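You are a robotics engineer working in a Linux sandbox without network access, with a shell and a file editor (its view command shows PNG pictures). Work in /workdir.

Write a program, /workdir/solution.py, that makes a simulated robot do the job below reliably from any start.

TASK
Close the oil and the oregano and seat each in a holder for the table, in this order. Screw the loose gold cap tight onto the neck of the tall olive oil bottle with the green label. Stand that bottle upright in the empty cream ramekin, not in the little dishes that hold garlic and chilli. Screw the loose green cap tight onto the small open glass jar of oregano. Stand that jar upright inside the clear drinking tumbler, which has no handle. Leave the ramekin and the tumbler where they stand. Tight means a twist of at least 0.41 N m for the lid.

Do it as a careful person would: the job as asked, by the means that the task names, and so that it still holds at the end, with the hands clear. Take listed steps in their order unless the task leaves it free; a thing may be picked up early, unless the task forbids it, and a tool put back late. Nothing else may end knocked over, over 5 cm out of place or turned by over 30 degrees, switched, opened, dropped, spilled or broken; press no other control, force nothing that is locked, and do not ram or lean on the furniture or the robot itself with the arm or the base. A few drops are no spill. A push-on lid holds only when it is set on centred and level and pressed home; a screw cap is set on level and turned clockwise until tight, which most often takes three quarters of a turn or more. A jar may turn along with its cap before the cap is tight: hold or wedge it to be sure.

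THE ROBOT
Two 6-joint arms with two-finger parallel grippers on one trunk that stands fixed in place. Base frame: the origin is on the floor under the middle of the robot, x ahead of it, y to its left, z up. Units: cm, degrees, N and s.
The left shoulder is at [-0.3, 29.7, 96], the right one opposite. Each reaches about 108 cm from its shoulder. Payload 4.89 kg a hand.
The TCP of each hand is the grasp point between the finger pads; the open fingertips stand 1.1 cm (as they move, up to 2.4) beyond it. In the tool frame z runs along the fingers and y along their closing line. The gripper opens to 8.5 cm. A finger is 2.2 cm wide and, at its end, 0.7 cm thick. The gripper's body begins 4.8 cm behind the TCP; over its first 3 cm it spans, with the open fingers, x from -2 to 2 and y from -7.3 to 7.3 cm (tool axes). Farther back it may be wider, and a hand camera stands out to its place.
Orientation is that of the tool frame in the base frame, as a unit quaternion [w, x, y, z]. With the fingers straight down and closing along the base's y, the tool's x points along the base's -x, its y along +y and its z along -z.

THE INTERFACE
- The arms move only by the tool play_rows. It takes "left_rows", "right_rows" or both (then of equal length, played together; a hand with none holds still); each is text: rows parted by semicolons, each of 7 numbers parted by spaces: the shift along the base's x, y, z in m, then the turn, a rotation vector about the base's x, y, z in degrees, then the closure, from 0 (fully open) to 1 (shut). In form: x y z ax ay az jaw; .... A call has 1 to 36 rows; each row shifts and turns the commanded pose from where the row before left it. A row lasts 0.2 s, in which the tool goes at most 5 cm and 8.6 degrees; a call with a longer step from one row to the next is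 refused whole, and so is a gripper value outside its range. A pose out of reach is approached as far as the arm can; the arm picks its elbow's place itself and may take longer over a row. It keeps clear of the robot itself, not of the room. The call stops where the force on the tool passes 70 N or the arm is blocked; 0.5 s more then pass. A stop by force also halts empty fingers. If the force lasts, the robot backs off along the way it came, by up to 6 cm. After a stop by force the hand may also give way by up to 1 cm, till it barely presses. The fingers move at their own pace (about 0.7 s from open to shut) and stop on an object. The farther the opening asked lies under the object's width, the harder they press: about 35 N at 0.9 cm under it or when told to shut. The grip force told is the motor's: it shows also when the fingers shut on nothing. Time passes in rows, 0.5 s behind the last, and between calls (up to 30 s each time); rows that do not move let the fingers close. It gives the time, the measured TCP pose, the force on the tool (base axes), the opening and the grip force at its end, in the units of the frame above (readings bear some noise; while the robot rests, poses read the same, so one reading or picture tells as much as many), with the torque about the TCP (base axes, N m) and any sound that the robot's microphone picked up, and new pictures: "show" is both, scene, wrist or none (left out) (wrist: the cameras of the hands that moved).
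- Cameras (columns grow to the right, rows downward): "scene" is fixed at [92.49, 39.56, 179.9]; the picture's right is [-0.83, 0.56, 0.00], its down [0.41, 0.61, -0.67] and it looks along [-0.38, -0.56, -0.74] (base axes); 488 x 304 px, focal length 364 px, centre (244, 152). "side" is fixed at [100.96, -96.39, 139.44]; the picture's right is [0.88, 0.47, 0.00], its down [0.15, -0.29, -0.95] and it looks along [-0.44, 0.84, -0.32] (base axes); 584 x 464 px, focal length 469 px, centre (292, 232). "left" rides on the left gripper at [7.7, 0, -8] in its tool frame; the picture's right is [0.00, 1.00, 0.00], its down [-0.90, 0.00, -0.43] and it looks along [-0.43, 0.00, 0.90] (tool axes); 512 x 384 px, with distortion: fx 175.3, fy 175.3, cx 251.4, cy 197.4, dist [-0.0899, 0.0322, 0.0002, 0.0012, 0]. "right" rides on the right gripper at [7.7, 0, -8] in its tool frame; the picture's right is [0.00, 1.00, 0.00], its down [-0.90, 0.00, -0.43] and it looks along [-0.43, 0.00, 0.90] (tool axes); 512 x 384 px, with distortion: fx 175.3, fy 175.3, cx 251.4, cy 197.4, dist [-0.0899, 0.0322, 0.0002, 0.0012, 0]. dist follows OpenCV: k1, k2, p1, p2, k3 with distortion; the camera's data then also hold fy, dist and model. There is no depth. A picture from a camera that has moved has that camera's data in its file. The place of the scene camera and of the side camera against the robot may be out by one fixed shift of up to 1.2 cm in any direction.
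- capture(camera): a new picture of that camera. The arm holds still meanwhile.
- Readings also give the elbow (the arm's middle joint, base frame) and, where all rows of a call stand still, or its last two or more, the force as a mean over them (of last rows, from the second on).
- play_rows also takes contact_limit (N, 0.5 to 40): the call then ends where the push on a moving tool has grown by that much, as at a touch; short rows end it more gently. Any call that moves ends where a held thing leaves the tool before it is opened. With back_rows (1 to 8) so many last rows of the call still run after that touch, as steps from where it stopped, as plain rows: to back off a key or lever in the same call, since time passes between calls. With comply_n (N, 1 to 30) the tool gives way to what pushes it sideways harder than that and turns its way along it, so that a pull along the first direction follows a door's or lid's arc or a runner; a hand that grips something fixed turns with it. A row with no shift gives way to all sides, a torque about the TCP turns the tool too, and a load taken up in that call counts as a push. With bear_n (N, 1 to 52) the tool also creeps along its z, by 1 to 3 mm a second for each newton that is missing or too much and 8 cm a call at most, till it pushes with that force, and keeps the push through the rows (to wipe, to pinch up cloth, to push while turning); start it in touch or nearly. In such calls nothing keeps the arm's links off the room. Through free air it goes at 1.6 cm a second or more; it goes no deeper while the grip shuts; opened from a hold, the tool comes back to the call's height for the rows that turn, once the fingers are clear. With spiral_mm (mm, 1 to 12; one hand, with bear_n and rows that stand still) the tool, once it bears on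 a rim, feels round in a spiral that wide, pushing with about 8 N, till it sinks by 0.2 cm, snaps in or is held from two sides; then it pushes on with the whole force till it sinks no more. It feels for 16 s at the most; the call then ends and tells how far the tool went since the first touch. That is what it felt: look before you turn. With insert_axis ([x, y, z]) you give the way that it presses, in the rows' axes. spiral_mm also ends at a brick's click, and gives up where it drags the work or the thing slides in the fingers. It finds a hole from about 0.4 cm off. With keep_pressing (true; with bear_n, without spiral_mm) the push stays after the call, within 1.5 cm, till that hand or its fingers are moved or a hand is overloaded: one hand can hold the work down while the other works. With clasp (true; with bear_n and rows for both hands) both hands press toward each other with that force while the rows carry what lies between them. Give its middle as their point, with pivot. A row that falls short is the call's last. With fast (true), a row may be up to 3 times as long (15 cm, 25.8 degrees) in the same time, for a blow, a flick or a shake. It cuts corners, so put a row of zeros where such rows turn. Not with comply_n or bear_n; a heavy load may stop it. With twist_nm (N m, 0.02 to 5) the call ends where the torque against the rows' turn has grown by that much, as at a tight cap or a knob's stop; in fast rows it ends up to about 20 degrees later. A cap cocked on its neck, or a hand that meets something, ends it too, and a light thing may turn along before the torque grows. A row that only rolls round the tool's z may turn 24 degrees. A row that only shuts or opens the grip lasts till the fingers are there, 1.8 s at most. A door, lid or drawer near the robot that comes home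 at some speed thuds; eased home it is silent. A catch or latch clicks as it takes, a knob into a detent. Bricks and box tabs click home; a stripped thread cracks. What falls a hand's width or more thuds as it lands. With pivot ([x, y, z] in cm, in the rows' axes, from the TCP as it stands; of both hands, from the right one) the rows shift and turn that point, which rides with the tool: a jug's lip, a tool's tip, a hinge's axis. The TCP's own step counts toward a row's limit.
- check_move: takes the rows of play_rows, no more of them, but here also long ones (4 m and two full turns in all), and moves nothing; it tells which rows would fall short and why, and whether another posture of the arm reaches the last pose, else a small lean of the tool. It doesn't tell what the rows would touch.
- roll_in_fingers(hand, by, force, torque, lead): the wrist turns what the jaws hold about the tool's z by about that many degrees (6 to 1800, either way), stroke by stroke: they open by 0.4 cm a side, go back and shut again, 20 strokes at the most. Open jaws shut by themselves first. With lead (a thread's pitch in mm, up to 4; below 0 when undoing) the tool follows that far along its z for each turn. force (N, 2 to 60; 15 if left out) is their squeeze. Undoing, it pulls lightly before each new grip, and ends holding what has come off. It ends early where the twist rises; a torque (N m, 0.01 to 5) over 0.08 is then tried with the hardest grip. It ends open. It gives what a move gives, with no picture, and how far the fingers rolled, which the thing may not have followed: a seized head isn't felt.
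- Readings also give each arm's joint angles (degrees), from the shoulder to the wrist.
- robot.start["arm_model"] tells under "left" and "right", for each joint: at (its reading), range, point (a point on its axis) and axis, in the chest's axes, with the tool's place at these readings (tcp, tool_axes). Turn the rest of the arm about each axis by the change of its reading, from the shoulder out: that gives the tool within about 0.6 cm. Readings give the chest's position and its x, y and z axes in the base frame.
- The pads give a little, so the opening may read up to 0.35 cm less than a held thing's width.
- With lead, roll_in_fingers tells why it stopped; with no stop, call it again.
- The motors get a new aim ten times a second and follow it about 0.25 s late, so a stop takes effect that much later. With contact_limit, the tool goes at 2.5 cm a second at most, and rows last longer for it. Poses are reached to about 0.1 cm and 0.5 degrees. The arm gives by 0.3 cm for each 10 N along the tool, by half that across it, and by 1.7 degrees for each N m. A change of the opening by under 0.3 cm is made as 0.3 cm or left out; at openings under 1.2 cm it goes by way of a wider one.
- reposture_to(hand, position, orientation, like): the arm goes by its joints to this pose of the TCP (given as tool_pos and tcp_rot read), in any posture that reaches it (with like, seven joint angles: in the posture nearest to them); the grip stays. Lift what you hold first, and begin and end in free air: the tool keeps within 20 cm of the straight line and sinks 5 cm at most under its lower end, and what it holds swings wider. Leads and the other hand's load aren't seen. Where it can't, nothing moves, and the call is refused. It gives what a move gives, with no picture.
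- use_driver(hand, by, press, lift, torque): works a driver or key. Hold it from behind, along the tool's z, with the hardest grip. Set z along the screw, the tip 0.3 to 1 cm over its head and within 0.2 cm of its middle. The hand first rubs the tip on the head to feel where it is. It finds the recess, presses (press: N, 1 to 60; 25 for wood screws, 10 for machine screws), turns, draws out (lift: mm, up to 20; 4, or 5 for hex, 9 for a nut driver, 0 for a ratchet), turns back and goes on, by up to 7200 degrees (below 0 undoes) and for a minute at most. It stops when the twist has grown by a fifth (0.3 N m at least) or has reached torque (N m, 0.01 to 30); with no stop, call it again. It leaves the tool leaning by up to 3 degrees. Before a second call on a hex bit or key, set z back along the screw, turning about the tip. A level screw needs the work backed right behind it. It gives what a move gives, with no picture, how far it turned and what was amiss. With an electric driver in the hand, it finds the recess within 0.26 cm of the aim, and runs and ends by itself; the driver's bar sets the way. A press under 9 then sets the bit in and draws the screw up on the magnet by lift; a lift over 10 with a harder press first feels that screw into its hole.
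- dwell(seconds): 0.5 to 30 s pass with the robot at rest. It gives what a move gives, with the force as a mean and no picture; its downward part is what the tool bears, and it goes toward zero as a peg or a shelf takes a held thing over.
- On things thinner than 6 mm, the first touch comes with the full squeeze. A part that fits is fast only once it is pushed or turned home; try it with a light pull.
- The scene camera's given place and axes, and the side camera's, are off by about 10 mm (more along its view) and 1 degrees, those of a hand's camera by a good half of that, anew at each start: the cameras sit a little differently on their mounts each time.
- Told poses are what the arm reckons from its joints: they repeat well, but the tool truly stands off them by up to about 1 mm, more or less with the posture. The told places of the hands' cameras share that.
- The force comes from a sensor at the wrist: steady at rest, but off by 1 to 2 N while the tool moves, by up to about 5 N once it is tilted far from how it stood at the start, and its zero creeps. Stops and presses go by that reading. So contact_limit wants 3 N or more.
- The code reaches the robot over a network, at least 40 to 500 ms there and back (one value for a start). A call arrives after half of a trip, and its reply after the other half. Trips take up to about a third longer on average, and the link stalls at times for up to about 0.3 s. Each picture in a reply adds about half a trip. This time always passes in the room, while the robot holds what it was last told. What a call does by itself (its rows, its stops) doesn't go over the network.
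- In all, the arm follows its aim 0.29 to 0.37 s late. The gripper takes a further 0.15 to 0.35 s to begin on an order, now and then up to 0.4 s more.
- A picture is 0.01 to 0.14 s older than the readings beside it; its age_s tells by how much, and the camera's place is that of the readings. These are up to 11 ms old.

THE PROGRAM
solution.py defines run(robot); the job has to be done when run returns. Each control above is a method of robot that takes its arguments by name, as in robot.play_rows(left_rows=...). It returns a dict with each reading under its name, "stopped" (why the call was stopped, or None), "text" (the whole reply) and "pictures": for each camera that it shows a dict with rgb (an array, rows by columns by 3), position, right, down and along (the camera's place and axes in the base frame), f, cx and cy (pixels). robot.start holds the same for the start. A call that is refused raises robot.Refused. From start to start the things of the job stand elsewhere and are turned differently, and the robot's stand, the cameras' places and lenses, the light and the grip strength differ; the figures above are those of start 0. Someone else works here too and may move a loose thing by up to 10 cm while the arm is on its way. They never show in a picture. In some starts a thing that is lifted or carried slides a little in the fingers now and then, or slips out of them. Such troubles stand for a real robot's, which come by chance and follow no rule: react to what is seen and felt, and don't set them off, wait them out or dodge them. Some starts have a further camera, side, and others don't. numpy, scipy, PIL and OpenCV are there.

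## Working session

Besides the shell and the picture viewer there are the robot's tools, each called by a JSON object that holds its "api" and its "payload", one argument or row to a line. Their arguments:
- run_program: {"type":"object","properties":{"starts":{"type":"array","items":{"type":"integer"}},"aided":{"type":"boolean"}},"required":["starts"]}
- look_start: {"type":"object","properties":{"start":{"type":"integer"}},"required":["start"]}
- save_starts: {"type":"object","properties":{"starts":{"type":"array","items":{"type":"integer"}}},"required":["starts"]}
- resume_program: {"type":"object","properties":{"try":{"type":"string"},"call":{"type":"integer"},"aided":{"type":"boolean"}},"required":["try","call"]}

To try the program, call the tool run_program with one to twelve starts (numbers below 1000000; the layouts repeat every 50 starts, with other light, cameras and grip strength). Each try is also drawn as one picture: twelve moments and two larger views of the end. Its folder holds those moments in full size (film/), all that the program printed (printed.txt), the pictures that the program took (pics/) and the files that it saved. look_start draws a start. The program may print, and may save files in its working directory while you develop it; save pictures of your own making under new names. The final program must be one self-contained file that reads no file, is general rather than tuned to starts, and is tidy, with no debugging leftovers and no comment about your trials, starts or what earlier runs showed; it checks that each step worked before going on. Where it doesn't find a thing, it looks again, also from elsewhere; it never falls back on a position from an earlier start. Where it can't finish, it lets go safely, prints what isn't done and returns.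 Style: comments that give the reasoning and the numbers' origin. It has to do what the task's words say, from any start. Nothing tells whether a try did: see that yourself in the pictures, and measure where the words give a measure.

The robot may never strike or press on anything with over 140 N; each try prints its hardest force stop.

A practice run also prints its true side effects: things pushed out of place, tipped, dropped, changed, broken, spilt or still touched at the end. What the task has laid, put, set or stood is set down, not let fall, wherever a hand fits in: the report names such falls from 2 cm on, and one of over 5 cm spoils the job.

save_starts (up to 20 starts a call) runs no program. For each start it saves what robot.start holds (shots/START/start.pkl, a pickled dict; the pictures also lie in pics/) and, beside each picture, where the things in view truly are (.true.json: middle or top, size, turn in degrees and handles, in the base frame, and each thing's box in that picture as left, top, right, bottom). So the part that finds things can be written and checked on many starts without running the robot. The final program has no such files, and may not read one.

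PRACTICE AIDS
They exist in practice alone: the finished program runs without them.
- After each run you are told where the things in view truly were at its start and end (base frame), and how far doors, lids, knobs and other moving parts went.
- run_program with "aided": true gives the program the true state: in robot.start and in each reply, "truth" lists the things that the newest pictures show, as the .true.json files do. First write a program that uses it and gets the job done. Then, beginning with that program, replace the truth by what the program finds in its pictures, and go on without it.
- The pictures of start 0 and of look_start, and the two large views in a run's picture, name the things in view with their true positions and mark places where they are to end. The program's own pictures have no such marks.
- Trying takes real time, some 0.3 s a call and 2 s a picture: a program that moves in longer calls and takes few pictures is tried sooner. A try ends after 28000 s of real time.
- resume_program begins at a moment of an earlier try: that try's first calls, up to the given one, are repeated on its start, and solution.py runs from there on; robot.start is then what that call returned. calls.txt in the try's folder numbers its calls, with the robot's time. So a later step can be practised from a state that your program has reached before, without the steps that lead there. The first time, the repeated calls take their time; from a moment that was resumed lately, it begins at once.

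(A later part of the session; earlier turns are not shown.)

```bash
cd /workdir && ls . src dev runs && cat build.sh && wc -l src/*.py && cat dev/harness.py
```

```text
.:
__pycache__
build.sh
dev
dump.py
exp.sh
mont.py
pics
plan_all.sh
runs
shots
solution.py
src
src_old
src_v1
start0
v

dev:
a1.py
a2.py
a3.py
a4.py
a5.py
ba.py
cal.py
cal1.py
cal2.py
cam.py
e1.py
e2.py
e3.py
e4.py
e5.py
e6.py
elev.py
exp1.py
exp_head.py
fake.py
fing.py
harness.py
lay.py
learn.py
lib0.py
off.py
t1.py
t2.py
t3.py
t4.py
t5.py
t6.py
t7.py
t8.py

runs:
003_start0
004_start0
005_start0
006_start0
007_start0
008_start1
008_start10
008_start11
008_start12
008_start2
008_start3
008_start4
008_start5
008_start6
008_start7
008_start8
008_start9
009_start0
009_start14
009_start17
009_start21
009_start22
009_start24
009_start26
009_start30
009_start32
009_start35
009_start37
009_start39
010_start0
010_start1
010_start5
011_start1

src:
p1_head.py
p2_view.py
p3_shapes.py
p4_arm.py
p5_plan.py
p6_eyes.py
p7_job.py
#!/bin/bash
cd /workdir; cat src/p*.py > solution.py
[ "$1" = dev ] && cat dev/harness.py >> solution.py
python3 -m py_compile solution.py; wc -l solution.py
  117 src/p1_head.py
  179 src/p2_view.py
  171 src/p3_shapes.py
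  164 src/p4_arm.py
  299 src/p5_plan.py
  152 src/p6_eyes.py
  370 src/p7_job.py
 1452 total


# ======================= development harness =======================
import pickle, time, traceback
_LOG = open('log.txt', 'w'); _T = {}; _SHOTS = []; _RIG = [None]
np.set_printoptions(precision=2, suppress=True, linewidth=200)
def log(*a):
    print(f"{_RIG[0].state['clock']:6.1f}" if _RIG[0] else '', *a, file=_LOG, flush=True)
def _name(t):
    if t['name'] == 'lid': return 'gold cap' if min(t['size'][:2]) < 3.6 else 'green cap'
    return {'olive oil bottle': 'bottle', 'spice jar': 'jar'}.get(t['name'], t['name'])
_call = Rig.call; _N = [0]
def _c(self, control, **k):
    _RIG[0] = self; rep = _call(self, control, **k); _N[0] += 1
    for t in rep.get('truth') or []:
        n = _name(t)
        if n in SHAPES: _T[n] = dict(t, when=_N[0])
    if rep['stopped']: log('  call', _N[0], control, 'STOP', rep['stopped'][:110])
    extra = [l for l in rep['text'].split('\n') if not l.startswith(('left_', 'right_', 'chest', 'clock', 'left joint', 'right joint', 'stopped', 'truth')) and l.strip()]
    if extra and control != 'capture': log('  call', _N[0], control, [e[:140] for e in extra])
    return rep
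Rig.call = _c
_cap = Rig.capture
def _capture(self, hand):
    v = _cap(self, hand); v.number = len(_SHOTS)
    pic = {k: x for k, x in self.state['pictures'][hand].items() if k != 'rgb'}
    _SHOTS.append(dict(pic=pic, png=cv2.imencode('.png', v.rgb)[1], hand=hand, pose=v.pose, gap=v.gap, other=v.other_arm, call=_N[0], truth={n: t for n, t in _T.items() if t['when'] == _N[0]}))
    return v
Rig.capture = _capture
_sm = View.set_mount
def _set(self, e):
    _sm(self, e)
    if hasattr(self, 'number'): _SHOTS[self.number]['mount'] = e
View.set_mount = _set
def _err(name, pose):
    t = _T.get(name)
    if not t: return ''
    h = SHAPES[name].height; c = pose[0] + pose[1][:, 2] * h / 2
    return f"err {c - t['centre']} tilt {slant(pose[1]):.1f}/{t['tilt']}" + (f" yaw {wrap(bearing(pose[1][:, 0]) - t['yaw'], 90):.0f}" if name == 'bottle' else '') + ('' if t['when'] >= _N[0] - 1 else ' (old)')
_fit = Shape.fit; _F = [0, None]
def _f(self, views, *a, **k):
    r = _fit(self, views, *a, **k); _F[:] = r[0], [v.number for v in views]; return r
Shape.fit = _f
def _wrap(cls, name, quiet=False):
    f = getattr(cls, name)
    def g(self, *a, **k):
        things = [x for x in a if isinstance(x, Thing)]
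        if not quiet: log('>', name, *[x.name if isinstance(x, Thing) else x for x in a if not isinstance(x, list)], f'(call {_N[0]})')
        r = f(self, *a, **k)
        if quiet:
            t = things[0]
            if name == 'candidates': log('   ', name, t.name, _F[1], ' | '.join(f'{m:.2f} {s:.2f} {p[0][:2].round(1)}' for m, s, p in r[:2]), _err(t.name, r[0][2]))
            else: log('   ', name, t.name, _F[1], f'score {_F[0]:.2f}', r if r is not None else '', t.foot, _err(t.name, t.pose), f'gap {_RIG[0].gap(t.hand):.2f}' if t.hand else '', f"F {_RIG[0].state[t.hand + '_force']} T {_RIG[0].state[t.hand + '_wrist_torque']}" if name == 'lower' else '')
        return r
    setattr(cls, name, g)
for _n in ('candidates', 'confirm', 'in_hand'): _wrap(Eyes, _n, True)
for _n in ('grip', 'lower'): _wrap(Job, _n, True)
for _n in ('take', 'set_down', 'seat', 'tighten', 'stand_bottle', 'stand_jar', 'let_go', 'release'): _wrap(Job, _n)
_wrap(Eyes, 'survey')
_print = print
def print(*a, **k):
    if 'file' in k: return _print(*a, **k)
    log('PRINT', *a); _print(*a)
def run(robot):
    t = time.process_time()
    try: Job(robot).do()
    except Exception: log(traceback.format_exc()); _print(traceback.format_exc()[-600:])
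    log('cpu', round(time.process_time() - t), 'calls', _N[0], 'pics', len(_SHOTS))
    for n, t in _T.items(): log('truth', n, t['centre'], t['tilt'], t['foot_top_z'])
    pickle.dump(_SHOTS, open('shots.pkl', 'wb'))
```

```bash
cd /workdir && cat src/p7_job.py
```

```text
# ---------------------------------------------------------------- picking and placing

class Hands:
    """Takes things, carries them and sets them down."""

    LIFT = 0.9  # half of what the pads cover: carried this low, a thing that slides stays between them
    HOVER = 1.9  # the room left over a rim: more than a thing can slide and still be held

    def __init__(self, rig, planner, eyes, things):
        self.rig, self.planner, self.eyes, self.things = rig, planner, eyes, things

    def load(self, hand):
        return next((thing for thing in self.things.values() if thing.hand == hand), None)

    def holds(self, thing):
        return self.rig.gap(thing.hand) > thing.grip.width - 0.6

    def check_hold(self, thing):
        if not self.holds(thing):
            raise Trouble(f"the {thing.name} has slipped out")

    def make_way(self, hand):
        """Send the other hand to rest, unless it is holding something."""
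        if not self.load(OTHER[hand]):
            self.eyes.rest(OTHER[hand])

    def take(self, thing, grip, goal=None):
        """Grip a standing thing, in a way that also lets the hand hold it at `goal`."""
        rig, planner, eyes, hand = self.rig, self.planner, self.eyes, grip.hand
        self.make_way(hand)
        rig.set_gap(hand, grip.opening)
        for _ in range(3):
            views, seen_at = eyes.locate(thing, hand), thing.foot
            margin = planner.lane(thing, grip) if goal is None else planner.both_lanes(thing, grip, goal)
            start = planner.travel(hand, (backed(grasp, LANE) for grasp in roomy(planner.grasps(thing, grip), margin)))
            # It may have been moved while the hand was on its way.
            if eyes.confirm(thing, views + [eyes.look(hand)]):
                break
        else:
            raise Trouble(f"the {thing.name} does not stay at its place")
        start = shifted(start, thing.foot - seen_at)
        rig.place(hand, start)
        if rig.feel(hand, backed(start, -LANE), 6, step=0.5):
            rig.move(hand, start, step=1.5)
            raise Trouble(f"the {hand} hand met something on its way to the {thing.name}")
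        rig.place(hand, backed(start, -LANE))
        self.shut_on(thing, grip)

    def shut_on(self, thing, grip):
        """Shut the fingers on the thing and check its width."""
        hand, thing.grip = grip.hand, grip
        gap = self.rig.set_gap(hand, 0)
        tcp, frame = self.rig.pose(hand)
        # The pads push it to their middle.
        closing = unit(frame[:, 1] * [1, 1, 0])
        thing.put(shifted(thing.pose, closing * (closing @ (tcp - thing.foot))), hand)
        # The reading is good to 0.1; the bottle's body, 6 degrees askew, is 0.3 wider.
        if abs(gap - grip.width) > 0.4:
            self.release(thing)
            raise Trouble(f"the fingers closed to {gap:.1f} cm on the {thing.name}")

    def release(self, thing, height=0.0):
        """Leave a thing that stands at this height over the counter; the fingers draw straight back."""
        hand, (foot, axes) = thing.hand, thing.pose
        thing.put((above(foot, height), righting(axes) @ axes))
        self.rig.set_gap(hand, thing.grip.opening)
        self.rig.move(hand, backed(self.rig.pose(hand), LANE), step=1.5)

    def carry(self, thing, places, height, lift=LIFT, into=None, other_arm=None):
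        """Bring a held thing to `height` over the first of the places where it can be let go."""
        rig, planner, hand = self.rig, self.planner, thing.hand
        if thing.foot[2] < COUNTER + lift - 0.2:
            rig.move(hand, shifted(rig.pose(hand), above(thing.foot, lift) - thing.foot), step=1.2)
        self.check_hold(thing)
        gauge = planner.gauge(hand, [thing, into], thing.grip.opening, other_arm)

        def options():
            for foot in places:
                # The right hand turns no more than it must; the left one ends with its wrist free.
                first = 0 if hand == RIGHT else rig.arms[LEFT].easy_yaw(foot) - bearing(rig.pose(LEFT)[1][:, 2])
                yield from (thing.tool_for(foot, first + yaw) for yaw in sorted(range(-180, 180, 15), key=abs))

        def margin(pose):
            return planner.margin(hand, [pose, shifted(pose, UP * height), backed(pose, LANE)], gauge)
        # A bottle that slides down onto the counter takes its 6 N off the hand, and must not be dragged on.
        limit = 4.5 if thing.grip is HOLD["bottle"] else None
        planner.travel(hand, (shifted(pose, UP * height) for pose in roomy(options(), margin)), 2.5, limit)
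        self.check_hold(thing)

    def lower(self, thing, foot):
        """Let a held thing down toward `foot` till it touches; returns how high over it that was."""
        rig, hand = self.rig, thing.hand
        rig.place(hand, thing.tool_for(np.r_[foot[:2], thing.foot[2]]))
        rig.feel(hand, thing.tool_for(foot - 1.5 * UP), 4)
        self.check_hold(thing)
        return thing.foot[2] - foot[2]

    def set_down(self, thing, places):
        """Carry a held thing to one of these places on the counter and leave it there."""
        self.carry(thing, places, self.HOVER if thing.foot[2] > COUNTER + 2 else self.LIFT)
        if self.lower(thing, above(thing.foot, 0)) > self.HOVER + 0.3:
            raise Trouble(f"the {thing.name} met something above the counter")
        self.release(thing)

    def insert(self, thing, foot, depth, into):
        """Let a held thing down from over a rim to its seat at `foot`, which lies `depth` below the rim.

        The height at which it stops tells whether it is in, on the rim or beside it.
        """
        rig, hand = self.rig, thing.hand
        hover = rig.pose(hand)[0][2]
        high = self.lower(thing, foot)
        if depth / 2 < high < depth + 1.0 and into.name != "tumbler":
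            # The ramekin leaves 0.3 of play and a cap less: feel round on the rim for the way down.
            rig.play({hand: [rig.pose(hand)] * 4}, bear_n=9, spiral_mm=6, insert_axis=[0, 0, -1])
            self.check_hold(thing)
            high = thing.foot[2] - foot[2]
        if not -0.55 < high < depth / 2:
            rig.move(hand, shifted(rig.pose(hand), UP * (hover - rig.pose(hand)[0][2])), step=0.8)
            raise Trouble(f"the {thing.name} stopped {high:.1f} cm over its seat at the {into.name}")

    def let_go(self):
        """Set down whatever the hands hold, and take them clear."""
        for hand in (RIGHT, LEFT):
            thing = self.load(hand)
            if thing and not self.holds(thing):
                thing.put((above(thing.foot, 0), np.eye(3)))
            elif thing and thing.foot[2] < COUNTER + self.LIFT + 0.3:
                self.lower(thing, above(thing.foot, 0))
                self.release(thing)
            elif thing:
                self.set_down(thing, self.planner.spots(thing, thing.foot))
            self.eyes.rest(hand)


# ---------------------------------------------------------------- the job

class Job:
    """The four steps, each of which can be taken up again after trouble."""

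    TWIST = 0.55  # N m: a third more than the 0.41 asked for, as the wrist's reading is off by 0.05
    SEATED, HOME = 0.7, 0.35  # a cap's top over the mouth: as it rests on the thread, and when tight
    HALF_THREAD = 135  # degrees: a cap that jams before half of its three quarters of a turn is cocked
    FLOORS = {"ramekin": 0.8, "tumbler": 1.3}  # how high over the counter a holder's floor lies
    ATTEMPTS = 7

    def __init__(self, robot):
        self.rig = Rig(robot)
        self.things = {name: Thing(name, self.rig) for name in SHAPES}
        self.planner = Planner(self.rig, self.things)
        self.eyes = Eyes(self.rig, self.planner, self.things)
        self.hands = Hands(self.rig, self.planner, self.eyes, self.things)
        self.sets = [[self.things[name] for name in names]
                     for names in (("bottle", "gold cap", "ramekin"), ("jar", "green cap", "tumbler"))]

    # ------------------------------------------------------------ making room

    def screwing_poses(self, vessel):
        """Upright tool poses on the cap of a vessel, those nearest the hand's present yaw first."""
        now = bearing(-self.rig.pose(RIGHT)[1][:, 0])
        tcp = vessel.at(vessel.mouth + self.SEATED + 0.6)  # the pads cover all but 0.2 of the cap
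        return [(tcp, top_frame(now + yaw)) for yaw in sorted(range(-180, 180, 15), key=abs)]

    def screwing_margin(self, vessel, left_arm):
        """A margin for those poses: the wrist swings 35 degrees either way, and the cap comes from above."""
        # On the jar the hands are only 1 apart, which will do, as both are exactly where they are told.
        gauge = self.planner.gauge(RIGHT, [vessel], 5.5, left_arm - [0, 0, 0, 0.9])
        return lambda pose: self.planner.margin(
            RIGHT, [shifted(pose, 3 * UP)] + [(pose[0], turn(UP * a) @ pose[1]) for a in (0, -35, 35)], gauge)

    def vice(self, vessel, cap):
        """The margin of the left hand's grip on the vessel, and that arm's bulk at the grip and before it."""
        arm = self.rig.arms[LEFT]
        lane = self.planner.lane(vessel, HOLD[vessel.name], [cap], self.planner.at_rest(RIGHT))
        hold = next(roomy(self.planner.grasps(vessel, HOLD[vessel.name]), lane), None)
        if hold is None:
            return BLOCKED, None, None
        joints = arm.solve(hold)
        return lane(hold), arm.spheres(joints, HOLD[vessel.name].width), arm.spheres(
            arm.solve(backed(hold, LANE), joints), OPEN)

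    def working_room(self, vessel, cap, foot):
        """The margin with which both hands could close the vessel if it stood at `foot`."""
        planner, arms, stood = self.planner, self.rig.arms, vessel.pose
        if arms[RIGHT].solve((above(foot, vessel.mouth + 6), top_frame(20))) is None:
            return BLOCKED
        if dist(foot, vessel.foot) > 0.1:
            vessel.put((foot, turn(UP * arms[LEFT].easy_yaw(foot))))  # on its way it can be turned to suit
        room, left_arm, _ = self.vice(vessel, cap)
        if room >= TIGHT:
            room = min(room, best_margin(self.screwing_poses(vessel), self.screwing_margin(vessel, left_arm)))
        if room >= TIGHT:
            lane = planner.lane(cap, MOVE[cap.name], [], planner.at_rest(LEFT))
            room = min(room, best_margin(planner.grasps(cap, MOVE[cap.name]), lane))
        vessel.put(stood)
        return room

    def bring(self, vessel, cap):
        """See that the vessel stands where both hands have room to work on it."""
        if self.working_room(vessel, cap, vessel.foot) >= 1.0:
            return
        spot = next(roomy(self.planner.spots(vessel, vessel.foot), lambda foot: self.working_room(vessel, cap, foot)), None)
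        if spot is None:
            raise Trouble(f"there is no room to work on the {vessel.name}")
        self.hands.take(vessel, MOVE[vessel.name], spot)
        self.hands.set_down(vessel, [spot])

    def fetch(self, cap, vessel):
        """Take the cap, which often lies where the left arm will be, and rest it on the counter aside of that."""
        self.hands.take(cap, MOVE[cap.name], vessel.at(vessel.mouth))
        _, holding, coming = self.vice(vessel, cap)
        if holding is None:
            raise Trouble(f"there is no room to hold the {vessel.name}")
        self.hands.carry(cap, [cap.foot] + self.planner.spots(cap, cap.foot), Hands.LIFT,
                         other_arm=np.vstack([holding, coming]) + [0, 0, 0, 1])
        self.hands.lower(cap, above(cap.foot, 0))

    # ------------------------------------------------------------ closing

    def note_cap(self, vessel, cap, on):
        """Keep book: on its vessel the cap is part of that one's outline, and no thing of its own."""
        vessel.shape = SHAPES[vessel.name]
        if on:
            vessel.shape = vessel.shape.capped(cap.shape, vessel.mouth + self.HOME)
            self.things.pop(cap.name)
        else:
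            self.things[cap.name] = cap

    def seat(self, cap, vessel):
        """Set the held cap on the mouth of the held vessel, and leave it there with the hand open."""
        depth = cap.shape.height - self.SEATED
        # From 4 over the mouth, the camera sees nearly all of it past the cap.
        self.hands.carry(cap, [vessel.at(vessel.mouth - depth)], depth + 4, into=vessel)
        self.eyes.aim(cap, vessel)
        self.hands.insert(cap, vessel.at(vessel.mouth - depth), depth, vessel)
        # Let go, the cap levels itself on the thread.
        self.rig.set_gap(RIGHT, cap.grip.width + 1.2)
        self.note_cap(vessel, cap, on=True)

    def roll(self, by, torque):
        """Turn the cap stroke by stroke; returns by how much, and whether the twist rose to `torque`."""
        reply = self.rig.call("roll_in_fingers", hand=RIGHT, by=by, force=20, torque=torque, lead=math.copysign(3, by))
        self.rig.closure[RIGHT] = 1 - self.rig.gap(RIGHT) / OPEN
        return abs(reply["fingers rolled"]), "torque" in (reply["stopped"] or "")

    def tighten(self, cap, vessel):
        """Screw the seated cap on, and try it with a pull. One that did not take ends in the hand again."""
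        rig = self.rig
        pose = next(roomy(self.screwing_poses(vessel), self.screwing_margin(vessel, rig.spheres(LEFT))), None)
        if pose is None:
            raise Trouble(f"there is no room to turn the {cap.name}")
        if dist(rig.pose(RIGHT)[0], pose[0]) > 1.5 or np.linalg.norm(turn_between(rig.pose(RIGHT)[1], pose[1])) > 4:
            rig.set_gap(RIGHT, cap.grip.opening)
            rig.move(RIGHT, backed(rig.pose(RIGHT), 3.5), step=1.5)
            self.planner.travel(RIGHT, [shifted(pose, 3 * UP)], step=2.5)
        rig.place(RIGHT, pose)

        rolled, stopped = self.roll(720, self.TWIST)
        tight = stopped and rolled >= self.HALF_THREAD
        if stopped and not tight:
            self.roll(-rolled - 90, 1.5 * self.TWIST)
        if rig.set_gap(RIGHT, 0) < cap.grip.width - 0.6:
            self.note_cap(vessel, cap, on=False)
            raise Trouble(f"the {cap.name} has fallen off")
        cap.put((vessel.at(vessel.mouth + self.SEATED - cap.shape.height), np.eye(3)), RIGHT)
        # The arms give 0.4 under 8 N, so a cap that holds stops this pull halfway.
        if rig.feel(RIGHT, shifted(rig.pose(RIGHT), 1.2 * UP), 8, step=0.12):
            vessel.tight = tight
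            rig.set_gap(RIGHT, cap.grip.opening)
        else:
            self.note_cap(vessel, cap, on=False)
        rig.move(RIGHT, shifted(rig.pose(RIGHT), 3 * UP), step=1.5)

    def close(self, vessel, cap):
        if cap.name in self.things:
            self.bring(vessel, cap)
            self.fetch(cap, vessel)
        self.hands.take(vessel, HOLD[vessel.name])
        for _ in range(3):
            if cap.name in self.things:
                self.seat(cap, vessel)
            self.tighten(cap, vessel)
            if vessel.tight:
                return
        raise Trouble(f"the {cap.name} does not come tight")

    # ------------------------------------------------------------ standing in the holders

    def stand(self, vessel, holder):
        """Stand the closed vessel in its holder."""
        hands, eyes = self.hands, self.eyes
        hand, floor, rim = HOIST[vessel.name].hand, self.FLOORS[holder.name], holder.shape.height
        eyes.rest(RIGHT)
        if hand == LEFT and dist(vessel.foot, holder.foot) > 25:
            # Across the counter the left hand cannot reach as high as the neck: bring the bottle near first.
            if not vessel.hand:
                hands.take(vessel, MOVE[vessel.name])
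            hands.set_down(vessel, self.planner.spots(vessel, holder.foot))
        elif vessel.hand:
            hands.release(vessel)
        hands.make_way(hand)
        eyes.locate(holder, hand)
        hands.take(vessel, HOIST[vessel.name], above(holder.foot, floor))
        hands.carry(vessel, [above(holder.foot, floor)], rim - floor + hands.HOVER, rim + hands.HOVER, holder)
        # From above, the camera sees the rim round the load; the left one's view is blocked by its hand.
        if hand == RIGHT and not eyes.confirm(holder, [eyes.look(RIGHT)]):
            raise Trouble(f"the {holder.name} is not under the {vessel.name}")
        hands.insert(vessel, above(holder.foot, floor), rim - floor, holder)
        hands.release(vessel, floor)
        self.check_stands(vessel, holder)
        if vessel.loose:
            raise Trouble(f"the {vessel.name} is not seen upright in the {holder.name}")

    def check_stands(self, vessel, holder):
        """Look whether the vessel, closed and upright, stands in the holder, and note it if so."""
        hand = HOIST[vessel.name].hand
        views = self.eyes.look_at(hand, holder.at(vessel.shape.height / 2), [vessel, holder])
        # The vessel has at most 1.3 of play; beside the holder it would be 5 or more from its middle.
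        vessel.put((above(holder.foot, self.FLOORS[holder.name]), vessel.pose[1]))
        if self.eyes.confirm(vessel, views, 1.6) and self.eyes.confirm(holder, views, 1.6):
            vessel.loose = holder.loose = False

    # ------------------------------------------------------------ the whole

    def undone(self):
        """The steps that remain, in their order."""
        steps = []
        for vessel, cap, holder in self.sets:
            steps += [f"screwing the {cap.name} onto the {vessel.name}"] * (not vessel.tight)
            steps += [f"standing the {vessel.name} in the {holder.name}"] * vessel.loose
        return steps

    def work(self):
        """Do what remains, beginning with a fresh look at the counter."""
        if self.eyes.rounds:
            self.hands.let_go()
            for vessel, _, holder in self.sets:
                # One that was lost over its holder may well have landed in it.
                if vessel.tight and vessel.loose and dist(vessel.foot[:2], holder.foot[:2]) < holder.shape.radius:
                    self.check_stands(vessel, holder)
                    self.hands.let_go()
        if self.undone():
            self.eyes.survey()
        for vessel, cap, holder in self.sets:
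            if not vessel.tight:
                self.close(vessel, cap)
            if vessel.loose:
                self.stand(vessel, holder)

    def do(self):
        for _ in range(self.ATTEMPTS):
            try:
                self.work()
                break
            except Trouble as trouble:
                print(f"Trouble in {self.undone()[0]}: {trouble}.")
        for _ in range(2):
            try:
                self.hands.let_go()
                break
            except Trouble as trouble:
                print(f"Trouble in letting go: {trouble}.")
        undone = self.undone()
        print("Not done: " + "; ".join(undone) if undone else "Both are closed and stand in their holders.")


def run(robot):
    Job(robot).do()
```

```bash
cd /workdir && cat src/p1_head.py src/p2_view.py src/p3_shapes.py
```

```text
"""Cap the oil bottle and the oregano jar, and stand them in the ramekin and the tumbler.

The left hand is the vice: held level, it grips the bottle and then the jar from the side.
The right hand works from above: it fetches the caps, screws them on and carries the jar.
Everything is found with the two hand cameras, whose mounts are calibrated on the spot.
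Lengths are in cm and angles in degrees, in the base frame, unless a comment says otherwise.
A pose is a pair: a point and a matrix whose columns are the axes.
"""
import itertools
import math
import typing

import cv2
import numpy as np
from scipy import ndimage
from scipy.optimize import least_squares
from scipy.sparse import csgraph
from scipy.spatial.transform import Rotation

LEFT, RIGHT = "left", "right"
OTHER = {LEFT: RIGHT, RIGHT: LEFT}
UP = np.array([0.0, 0.0, 1.0])
COUNTER = 91.4  # a standard 36-inch worktop
OPEN = 8.5  # the gripper's full opening


class Trouble(Exception):
    """A step did not go as planned."""


# ---------------------------------------------------------------- geometry

def unit(v):
    v = np.asarray(v, float)
    return v / (np.linalg.norm(v, axis=-1, keepdims=True) + 1e-12)


def dist(a, b):
    return float(np.linalg.norm(np.subtract(a, b)))


def heading(yaw):
    return np.array([math.cos(math.radians(yaw)), math.sin(math.radians(yaw)), 0.0])


def bearing(v):
    return math.degrees(math.atan2(v[1], v[0]))


def wrap(angle, period=360.0):
    return (angle + period / 2) % period - period / 2


def above(points, height):
    """The points at this height over the counter that have the x and y of the given ones."""
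    flat = np.asarray(points, float)[..., :2]
    return np.concatenate([flat, np.full(flat.shape[:-1] + (1,), COUNTER + height)], -1)


def ground_grid(x_range, y_range, step):
    """Points on the counter, as a map whose rows run along x and whose columns run along y."""
    return above(np.dstack(np.meshgrid(np.arange(*x_range, step), np.arange(*y_range, step), indexing="ij")), 0)


def turn(rotvec):
    return cv2.Rodrigues(np.radians(np.asarray(rotvec, float)))[0]


def turn_between(frame, goal):
    return np.degrees(cv2.Rodrigues(goal @ frame.T)[0].ravel())


def slant(axes):
    """The angle between a thing's own z and the vertical."""
    return math.degrees(math.acos(min(axes[2, 2], 1.0)))


def righting(axes):
    """The least turn that stands a thing with these axes upright."""
    return turn(unit(np.cross(axes[:, 2], UP)) * slant(axes))


def top_frame(yaw, lean=0.0):
    """Fingers down and leaning toward the heading yaw, the camera behind them."""
    return turn([0, 0, yaw]) @ turn([0, -lean, 0]) @ np.diag([-1.0, 1.0, -1.0])


def side_frame(yaw, dip=0.0):
    """Fingers along the heading yaw and dipping under the level, the camera on top."""
    return top_frame(yaw, 90.0 - dip) @ np.diag([-1.0, -1.0, 1.0])


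def shifted(pose, shift):
    return pose[0] + shift, pose[1]


def backed(pose, distance):
    """The tool's pose drawn back along its fingers."""
    return shifted(pose, -distance * pose[1][:, 2])


def between(start, goal, share):
    return start[0] + (goal[0] - start[0]) * share, turn(turn_between(start[1], goal[1]) * share) @ start[1]


def stepped(poses, step, swing):
    """Poses along the straight ways through the given ones, at most `step` and `swing` apart."""
    path = [poses[0]]
    for start, goal in zip(poses, poses[1:]):
        count = max(dist(start[0], goal[0]) / step, np.linalg.norm(turn_between(start[1], goal[1])) / swing, 1)
        path += [between(start, goal, share) for share in np.linspace(0, 1, math.ceil(count) + 1)[1:]]
    return path


def tip_reach(gap):
    """How far the fingertips stand beyond the TCP: they swing on an arc, from 1.1 to 2.45."""
    return math.sqrt(5.7 ** 2 - (gap / 2 - 0.5) ** 2) - 3.2


# ---------------------------------------------------------------- pictures

def mounted(told, error):
    """A camera's place and axes (rows), given a shift and a turn of its mount in its own axes."""
    place, axes = told
    return place + error[:3] @ axes, turn(error[3:]).T @ axes


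class View:
    """A hand camera's picture, with the corrected place of the camera."""

    def __init__(self, picture, hand, pose, gap, other_arm):
        self.hand, self.pose, self.gap, self.other_arm = hand, pose, gap, other_arm
        self.rgb = np.ascontiguousarray(picture["rgb"], np.uint8)
        self.told = (np.array(picture["position"], float),
                     np.array([picture[k] for k in ("right", "down", "along")], float))
        self.place, self.axes = self.told
        # The told centre counts from the picture's corner, OpenCV from the first pixel's middle.
        self.lens = np.array([[picture["f"], 0, picture["cx"] - 0.5],
                              [0, picture.get("fy", picture["f"]), picture["cy"] - 0.5], [0, 0, 1]])
        self.warp = [float(k) for k in picture.get("dist", np.zeros(5))]

        # On a square-root scale an edge counts nearly alike in the shade and in the glare.
        tone = cv2.GaussianBlur(np.sqrt(self.rgb.astype(np.float32) / 255), (0, 0), 0.6)
        self.grey = tone.mean(2)
        gx = cv2.Scharr(tone, cv2.CV_32F, 1, 0) / 32
        gy = cv2.Scharr(tone, cv2.CV_32F, 0, 1) / 32
        # The gradient with its angle doubled, so that both flanks of a thin line add up.
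        self.edges = np.dstack([(gx * gx - gy * gy).mean(2), (2 * gx * gy).mean(2), (gx * gx + gy * gy).mean(2)])
        self.grain = float(np.percentile(self.edges[:220, :, 2], 40))  # the fingers begin at row 220
        self.set_mount(np.zeros(6))

    def set_mount(self, error):
        self.place, self.axes = mounted(self.told, error)
        self.clear = self._clear_of_robot()
        self._fields = {}

    def project(self, points):
        """Pixels of points; those behind or far beside the camera land off the picture."""
        local = (np.asarray(points, np.float32) - self.place.astype(np.float32)) @ self.axes.T.astype(np.float32)
        depth = np.maximum(local[..., 2], 0.05)
        x, y = local[..., 0] / depth, local[..., 1] / depth
        r2 = np.minimum(x * x + y * y, 6)
        k1, k2, p1, p2, k3 = self.warp
        (fx, _, cx), (_, fy, cy) = self.lens[:2].tolist()
        gain = 1 + r2 * (k1 + r2 * (k2 + r2 * k3))
        u = fx * (x * gain + 2 * p1 * x * y + p2 * (r2 + 2 * x * x)) + cx
        v = fy * (y * gain + 2 * p2 * x * y + p1 * (r2 + 2 * y * y)) + cy
        return np.clip(np.stack([u, v], -1), -2000, 2500)

    @staticmethod
    def sample(image, pixels):
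        """Image values at pixels of any shape; zero off the picture."""
        flat = np.asarray(pixels, np.float32).reshape(-1, 2)
        padded = np.zeros((-(-len(flat) // 512) * 512, 2), np.float32)  # remap takes no long sides
        padded[:len(flat)] = flat
        values = cv2.remap(image, padded.reshape(-1, 512, 2), None, cv2.INTER_LINEAR)
        return values.reshape(len(padded), -1)[:len(flat)].reshape(pixels.shape[:-1] + image.shape[2:])

    def _clear_of_robot(self):
        """1 where the picture shows the room, 0 where it shows the robot."""
        mask = np.ones(self.grey.shape, np.uint8)
        (tcp, frame), half, tip = self.pose, self.gap / 2, tip_reach(self.gap)
        # One side of the gripper, traced in its own pictures, as outlines (y, z) with a
        # half width: pad, linkage, palm.
        parts = [([(half, tip), (half + 0.8, tip), (half + 1.4, tip - 4), (half, tip - 4)], 1.15),
                 ([(half + 0.2, tip - 3.8), (half + 3, tip - 4.2), (half + 3.2, tip - 5), (5.5, -8), (0.8, -6.5)], 2.0),
                 ([(0, -4.6), (3.2, -4.6), (3.2, -8), (0, -8)], 1.6)]
        outlines = [tcp + np.array([(x, side * y, z) for y, z in outline for x in (-width, width)]) @ frame.T
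                    for (outline, width), side in itertools.product(parts, (-1, 1))]
        circle = np.array([heading(a)[:2] for a in range(0, 360, 45)])
        for centre, radius in zip(self.other_arm[:, :3], self.other_arm[:, 3]):
            if (centre - self.place) @ self.axes[2] > radius:
                outlines.append(centre + radius * circle @ unit(np.cross(centre - self.place, self.axes[:2])))
        for outline in outlines:
            cv2.fillConvexPoly(mask, cv2.convexHull(self.project(outline).astype(np.int32)), 0)
        return cv2.erode(mask, np.ones((7, 7), np.uint8), borderValue=0).astype(np.float32)

    def field(self, blur):
        """Per pixel: the edge's doubled direction (length up to 1 for a clean edge) and `clear`."""
        if blur not in self._fields:
            edges = cv2.GaussianBlur(self.edges, (0, 0), blur)
            # Three times the grain's energy halves an edge's vote: specks count for little.
            share = self.clear / (edges[..., 2] + 3 * self.grain + 1e-9)
            self._fields[blur] = np.dstack([edges[..., 0] * share, edges[..., 1] * share, self.clear])
        return self._fields[blur]


class Speckle:
    """What the counter's speckle tells: the cameras' mount errors, and where the counter begins.

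    Laid flat on the counter, all pictures must show a patch of it at the same place. The
    arms' poses are good to 0.1, so the offsets that remain are due to the mounts.
    """

    STEP, PATCH = 0.2, 15  # cm a pixel (about what the cameras resolve); half a patch in pixels

    def __init__(self):
        self.grid = ground_grid((46, 112), (-66, 66), self.STEP)  # all that the hands can reach
        self.error = {LEFT: np.zeros(6), RIGHT: np.zeros(6)}
        self.cameras, self.maps, self.matches = [], [], np.zeros((0, 8))

    def _flatten(self, view):
        """The picture's fine pattern as a map of the counter, and where that map is valid."""
        pixels = view.project(self.grid)
        flat = view.sample(view.grey, pixels)
        band = cv2.GaussianBlur(flat, (0, 0), 0.7) - cv2.GaussianBlur(flat, (0, 0), 2.5)
        band /= np.sqrt(cv2.GaussianBlur(band * band, (0, 0), 4) + 1e-6)
        # Farther than 55 the speckle is too fine for the camera.
        valid = (view.sample(view.clear, pixels) > 0.99) & (np.linalg.norm(self.grid - view.place, axis=2) < 55)
        return band * valid, valid.astype(np.uint8)

    def _add(self, view, search):
        """Match a view with the earlier ones: rows of two views' numbers and their rays."""
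        band, valid = self._flatten(view)
        half, wide, rows = self.PATCH, self.PATCH + search, []
        whole = cv2.erode(valid, np.ones((2 * half + 1,) * 2, np.uint8), borderValue=0)
        for number, earlier, its_whole, place, axes in self.maps:
            for r, c in np.argwhere((whole & its_whole)[wide:-wide:20, wide:-wide:20]) * 20 + wide:
                fit = cv2.matchTemplate(band[r - wide:r + wide + 1, c - wide:c + wide + 1],
                                        earlier[r - half:r + half + 1, c - half:c + half + 1], cv2.TM_CCOEFF_NORMED)
                _, peak, _, (v, u) = cv2.minMaxLoc(fit)
                if peak < 0.3 or not (0 < u < 2 * search and 0 < v < 2 * search):
                    continue
                rivals = fit.copy()
                rivals[max(u - 2, 0):u + 3, max(v - 2, 0):v + 3] = 0
                # A straight edge matches all along itself: only a lone peak counts.
                if rivals.max() < 0.65 * peak:
                    sides = fit[[u - 1, u + 1], v], fit[u, [v - 1, v + 1]]
                    fine = [(b - a) / (2 * (2 * peak - a - b) + 1e-9) for a, b in sides]
                    there = self.grid[r, c] + np.r_[np.add([u, v], fine) - search, 0] * self.STEP
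                    rows.append([number, len(self.cameras), *axes @ (self.grid[r, c] - place),
                                 *view.axes @ (there - view.place)])
        self.matches = np.vstack([self.matches, np.reshape(rows, (-1, 8))])
        # The first dozen views cover the whole counter; the last few overlap most with the next.
        self.maps = self.maps[:12] + self.maps[12:][-3:] + [(len(self.cameras), band, whole, view.place, view.axes)]
        self.cameras.append((view.hand, view.told))

    def _offsets(self, errors):
        """How far apart each matched patch lies in its two pictures, with these mount errors."""
        poses = [mounted(told, errors[:6] if hand == LEFT else errors[6:12]) for hand, told in self.cameras]
        places, axes = (np.array(part) for part in zip(*poses))
        spots = []
        for side in (0, 1):
            index = self.matches[:, side].astype(int)
            rays = np.einsum("nk,nkl->nl", self.matches[:, 2 + 3 * side:5 + 3 * side], axes[index])
            drop = COUNTER + errors[12] - places[index, 2:]
            spots.append(places[index, :2] + rays[:, :2] * drop / rays[:, 2:])
        return (spots[0] - spots[1]).ravel()

    def correct(self, views, search=5, scatter=0.07):
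        """Take new views into the calibration, and put their cameras right."""
        for view in views:
            view.set_mount(self.error[view.hand])
            self._add(view, search)
        if len(self.matches) >= 40:
            # A weak prior holds the mounts near the told ones, and the counter near its height.
            errors = least_squares(lambda e: np.r_[self._offsets(e), 0.1 * e],
                                   np.r_[self.error[LEFT], self.error[RIGHT], 0], loss="cauchy", f_scale=scatter,
                                   ftol=1e-5).x
            self.error = {LEFT: errors[:6], RIGHT: errors[6:12]}
            for view in views:
                view.set_mount(self.error[view.hand])

    def start(self, views):
        """Calibrate from scratch. Raw mounts put a patch up to 3 cm apart, corrected ones under 0.6."""
        for search, scatter in ((16, 0.2), (5, 0.07)):
            self.cameras, self.maps, self.matches = [], [], np.zeros((0, 8))
            self.correct(views, search, scatter)

    def front_edge(self, views):
        """The x from which on the views agree: before it they show the floor, each differently."""
        bands, valid = (np.array(part, np.float32) for part in zip(*map(self._flatten, views)))
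        count = valid.sum(0)
        agreeing = (bands.sum(0) ** 2 - (bands ** 2).sum(0)).sum(1)
        share = ndimage.uniform_filter1d(agreeing / np.maximum((count * (count - 1)).sum(1), 100), 5)
        return float(self.grid[np.argmax(share > 0.5 * share.max()), 0, 0]) + 0.5


# ---------------------------------------------------------------- outlines

SQUARE, BODY, BODY_CORNER = "square", 5.9, 1.2  # the bottle's body: its width, its corners' radius


class Shape:
    """A thing's outline as a camera would see it, to be scored against the edges in pictures.

    tiers: (radius, top) of the upright cylinders that enclose it.
    rings: (radius, height, part, points), where part is "all" or the half "near" or "far".
    walls: (radius, height, radius, height, points a side).
    A radius of SQUARE stands for the bottle's body.
    """

    def __init__(self, tiers, rings, walls):
        self.tiers, self.rings, self.walls = tiers, rings, walls
        self.radius, self.height = tiers[0][0], tiers[-1][1]
        self.square = any(wall[0] is SQUARE for wall in walls)

    def capped(self, cap, top):
        """This outline with a cap on it, whose top is at the given height."""
        foot = top - cap.height
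        return Shape(self.tiers + [(cap.radius, top)],
                     [ring for ring in self.rings if ring[1] < foot] + [(r, z + foot, *more) for r, z, *more in cap.rings],
                     [wall for wall in self.walls if wall[3] < foot]
                     + [(r0, z0 + foot, r1, z1 + foot, count) for r0, z0, r1, z1, count in cap.walls])

    def outline(self, eye):
        """Points and tangents for cameras at `eye` (n x 3), all in the thing's own axes."""
        toward = np.arctan2(eye[:, 1:2], eye[:, :1])
        away = np.hypot(eye[:, :1], eye[:, 1:2]) + 1e-6
        points, tangents = [], []

        def add(to, *parts):
            to.append(np.stack(np.broadcast_arrays(*parts, toward)[:3], -1))

        for radius, height, part, count in self.rings:
            share = (np.arange(count) + 0.5) / count - 0.5
            if radius is SQUARE:
                # The edges of the two faces that are turned to the camera.
                first = np.floor(toward / (np.pi / 2)) * np.pi / 2
                for face in (first + 0 * share, first + np.pi / 2 + 0 * share):
                    cos, sin, side = np.cos(face), np.sin(face), share * (BODY - 2 * BODY_CORNER)
                    add(points, BODY / 2 * cos - side * sin, BODY / 2 * sin + side * cos, height)
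                    add(tangents, -sin, cos, 0)
            else:
                middle, span = {"all": (0, 2 * np.pi), "near": (0, 2.6), "far": (np.pi, 2.6)}[part]
                angle = toward + middle + span * share
                add(points, radius * np.cos(angle), radius * np.sin(angle), height)
                add(tangents, -np.sin(angle), np.cos(angle), 0)
        for (r0, z0, r1, z1, count), side in itertools.product(self.walls, (-1, 1)):
            share = (np.arange(count) + 0.5) / count
            # The wall shows its edge where the line of sight grazes it.
            angle = toward + side * np.arccos(np.minimum((3.5 if r0 is SQUARE else r0) / away, 1)) + 0 * share
            cos, sin, height = np.cos(angle), np.sin(angle), z0 + (z1 - z0) * share
            if r0 is SQUARE:
                inner = BODY / 2 - BODY_CORNER
                add(points, inner * np.sign(cos) + BODY_CORNER * cos, inner * np.sign(sin) + BODY_CORNER * sin, height)
                add(tangents, 0 * cos, 0, 1)
            else:
                radius, (out, up) = r0 + (r1 - r0) * share, unit([r1 - r0, z1 - z0])
                add(points, radius * cos, radius * sin, height)
                add(tangents, out * cos, out * sin, up)
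        return np.concatenate(points, 1), np.concatenate(tangents, 1)

    def votes(self, view, feet, axes, blur):
        """For each foot and outline point: how well the edge there agrees, and if it is in view."""
        points, tangents = self.outline((view.place - feet) @ axes)
        points = points @ axes.T + feet[:, None]
        pixels = view.project(points)
        du, dv = np.moveaxis(view.project(points + 0.1 * tangents @ axes.T) - pixels, -1, 0)
        field = view.sample(view.field(blur), pixels)
        agree = (field[..., 0] * (dv * dv - du * du) - 2 * field[..., 1] * du * dv) / (du * du + dv * dv + 1e-9)
        return agree, field[..., 2]

    def score(self, views, feet, axes, blur=0.7):
        """The mean agreement: 0 by chance, 1 for a clean outline. Near views count for more."""
        feet = np.reshape(feet, (-1, 3))
        middles = feet + self.height / 2 * axes[:, 2]
        total, weight = np.zeros(len(feet)), np.zeros(len(feet))
        for view in views:
            trust = np.minimum(30 / np.linalg.norm(middles - view.place, axis=1), 1) ** 2
            inside = np.abs(view.project(middles) - view.lens[:2, 2]).max(1) < 330
            use = np.flatnonzero(inside & (trust > 0.15))
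            if len(use):
                agree, seen = self.votes(view, feet[use], axes, blur)
                total[use] += trust[use] * agree.mean(1)
                weight[use] += trust[use] * seen.mean(1)
        # What is barely in view must not win on a few lucky points.
        return total / np.maximum(weight, 0.3 * len(views) ** 0.6)

    def fit(self, views, pose, ways, reach, swing=0.0):
        """Close in on the best pose; returns its score and the pose.

        The thing may shift by `reach` along each of `ways` and turn by `swing` about the vertical.
        Each round searches a finer lattice in sharper edges.
        """
        foot, axes = pose
        lattice = np.array(list(itertools.product(range(-5, 6), repeat=len(ways)))) @ np.array(ways)
        shift, angle, best = np.zeros(3), 0.0, 0.0
        for step, share, blur in ((reach / 5, 1 / 4, 1.4), (max(reach / 20, 0.04), 1 / 10, 0.9), (0.02, 1 / 30, 0.7)):
            shifts = shift + step * lattice
            angles = angle + share * swing * np.arange(-4, 5) if swing else [angle]
            scores = np.array([self.score(views, foot + shifts, turn(UP * a) @ axes, blur) for a in angles])
            # Where the views cannot tell poses apart, the one nearest the expected pose wins.
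            odds = scores - 0.02 * (shifts ** 2).sum(1) - 0.005 * np.square(np.divide(angles, 10))[:, None]
            a, s = np.unravel_index(odds.argmax(), odds.shape)
            shift, angle, best = shifts[s], angles[a], float(scores[a, s])
        return best, (foot + shift, turn(UP * angle) @ axes)


# Sizes as measured between the fingers; rings and walls as they best match close pictures.
SHAPES = {
    "bottle": Shape([(3.9, 22.0), (1.5, 28.8)],
                    [(SQUARE, 0.45, "near", 5), (1.3, 26.7, "near", 3), (1.25, 28.8, "all", 8)],
                    [(SQUARE, 0.8, SQUARE, 18.5, 12), (2.8, 20.45, 1.55, 22.3, 2), (1.25, 23.5, 1.25, 26.3, 4)]),
    "tumbler": Shape([(4.0, 9.2)], [(3.85, 9.15, "all", 36), (3.35, 0.0, "near", 5)], [(3.35, 0.3, 3.9, 7.5, 6)]),
    "ramekin": Shape([(4.5, 4.6)],
                     [(4.35, 4.5, "all", 20), (4.0, 4.6, "all", 16), (3.6, 1.0, "far", 8), (4.2, 0.1, "near", 8)],
                     [(4.15, 0.5, 4.4, 4.2, 3)]),
    "green cap": Shape([(1.95, 1.8)], [(1.8, 1.75, "all", 16), (1.95, 0.1, "near", 8)], [(1.95, 0.3, 1.95, 1.5, 2)]),
    "gold cap": Shape([(1.65, 2.0)], [(1.52, 1.95, "all", 16), (1.52, 0.0, "near", 8)], [(1.6, 0.3, 1.6, 1.7, 2)]),
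    "jar": Shape([(2.15, 10.0)],
                 [(1.65, 10.0, "far", 8), (1.48, 10.0, "near", 5), (2.1, 0.4, "near", 6), (2.05, 5.55, "near", 3)],
                 [(2.1, 0.3, 2.1, 7.5, 10), (1.85, 8.4, 1.72, 9.8, 2)]),
}
# The necks alone, for setting a cap on to within 0.1.
MOUTHS = {
    "bottle": Shape([(1.5, 28.8)], [(1.25, 28.8, "all", 16), (1.3, 26.7, "near", 3)], [(1.25, 23.5, 1.25, 26.3, 4)]),
    "jar": Shape([(1.8, 10.0)], [(1.65, 10.0, "far", 8), (1.48, 10.0, "near", 8)],
                 [(2.1, 5.0, 2.1, 7.5, 3), (1.85, 8.4, 1.72, 9.8, 2)]),
}


def tint(views, middle, radius, around):
    """How a round patch differs from the counter around it: logs of green/red, blue/red and red.

    Glare hides colours in the views from straight above, so the middle one of the views decides.
    """
    ring = np.array([heading(a) for a in range(0, 360, 30)])
    found = []
    for view in views:
        colours = []
        for points in (middle + np.vstack([ring * radius, ring * radius / 2]), above(middle, 0) + ring * around):
            pixels = view.project(points)
            seen = view.sample(view.clear, pixels) > 0.9
            if seen.mean() > 0.5:
                red, green, blue = np.log(view.sample(view.rgb, pixels)[seen] + 12.0).T
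                colours.append(np.median([green - red, blue - red, red], axis=1))
        if len(colours) == 2 and dist(view.place, middle) < 60:
            found.append(colours[0] - colours[1])
    return np.median(found, axis=0) if found else np.zeros(3)


def wrong_colour(name, views, foot):
    """From 0 to 1: how much the colour at this place speaks against the thing.

    Against the beige counter the green cap has a green/red of 0.6 and the gold one a blue/red
    of -0.7. The cream ramekin is bluer than the counter; the dish of garlic is yellower, and
    the dish of chilli much darker.
    """
    if name == "ramekin":
        _, blue, red = tint(views, above(foot, 2.5), 2, 7)
        return float(np.clip(max((0.04 - blue) / 0.12, (-0.15 - red) / 0.2), 0, 1))
    if name.endswith("cap"):
        green, blue, _ = tint(views, above(foot, 1.2), 1.1, 3.4)
        off = (0.3 - green) / 0.3 if name == "green cap" else max((blue + 0.3) / 0.4, (green - 0.1) / 0.2)
        return float(np.clip(off, 0, 1))
    return 0.0
```

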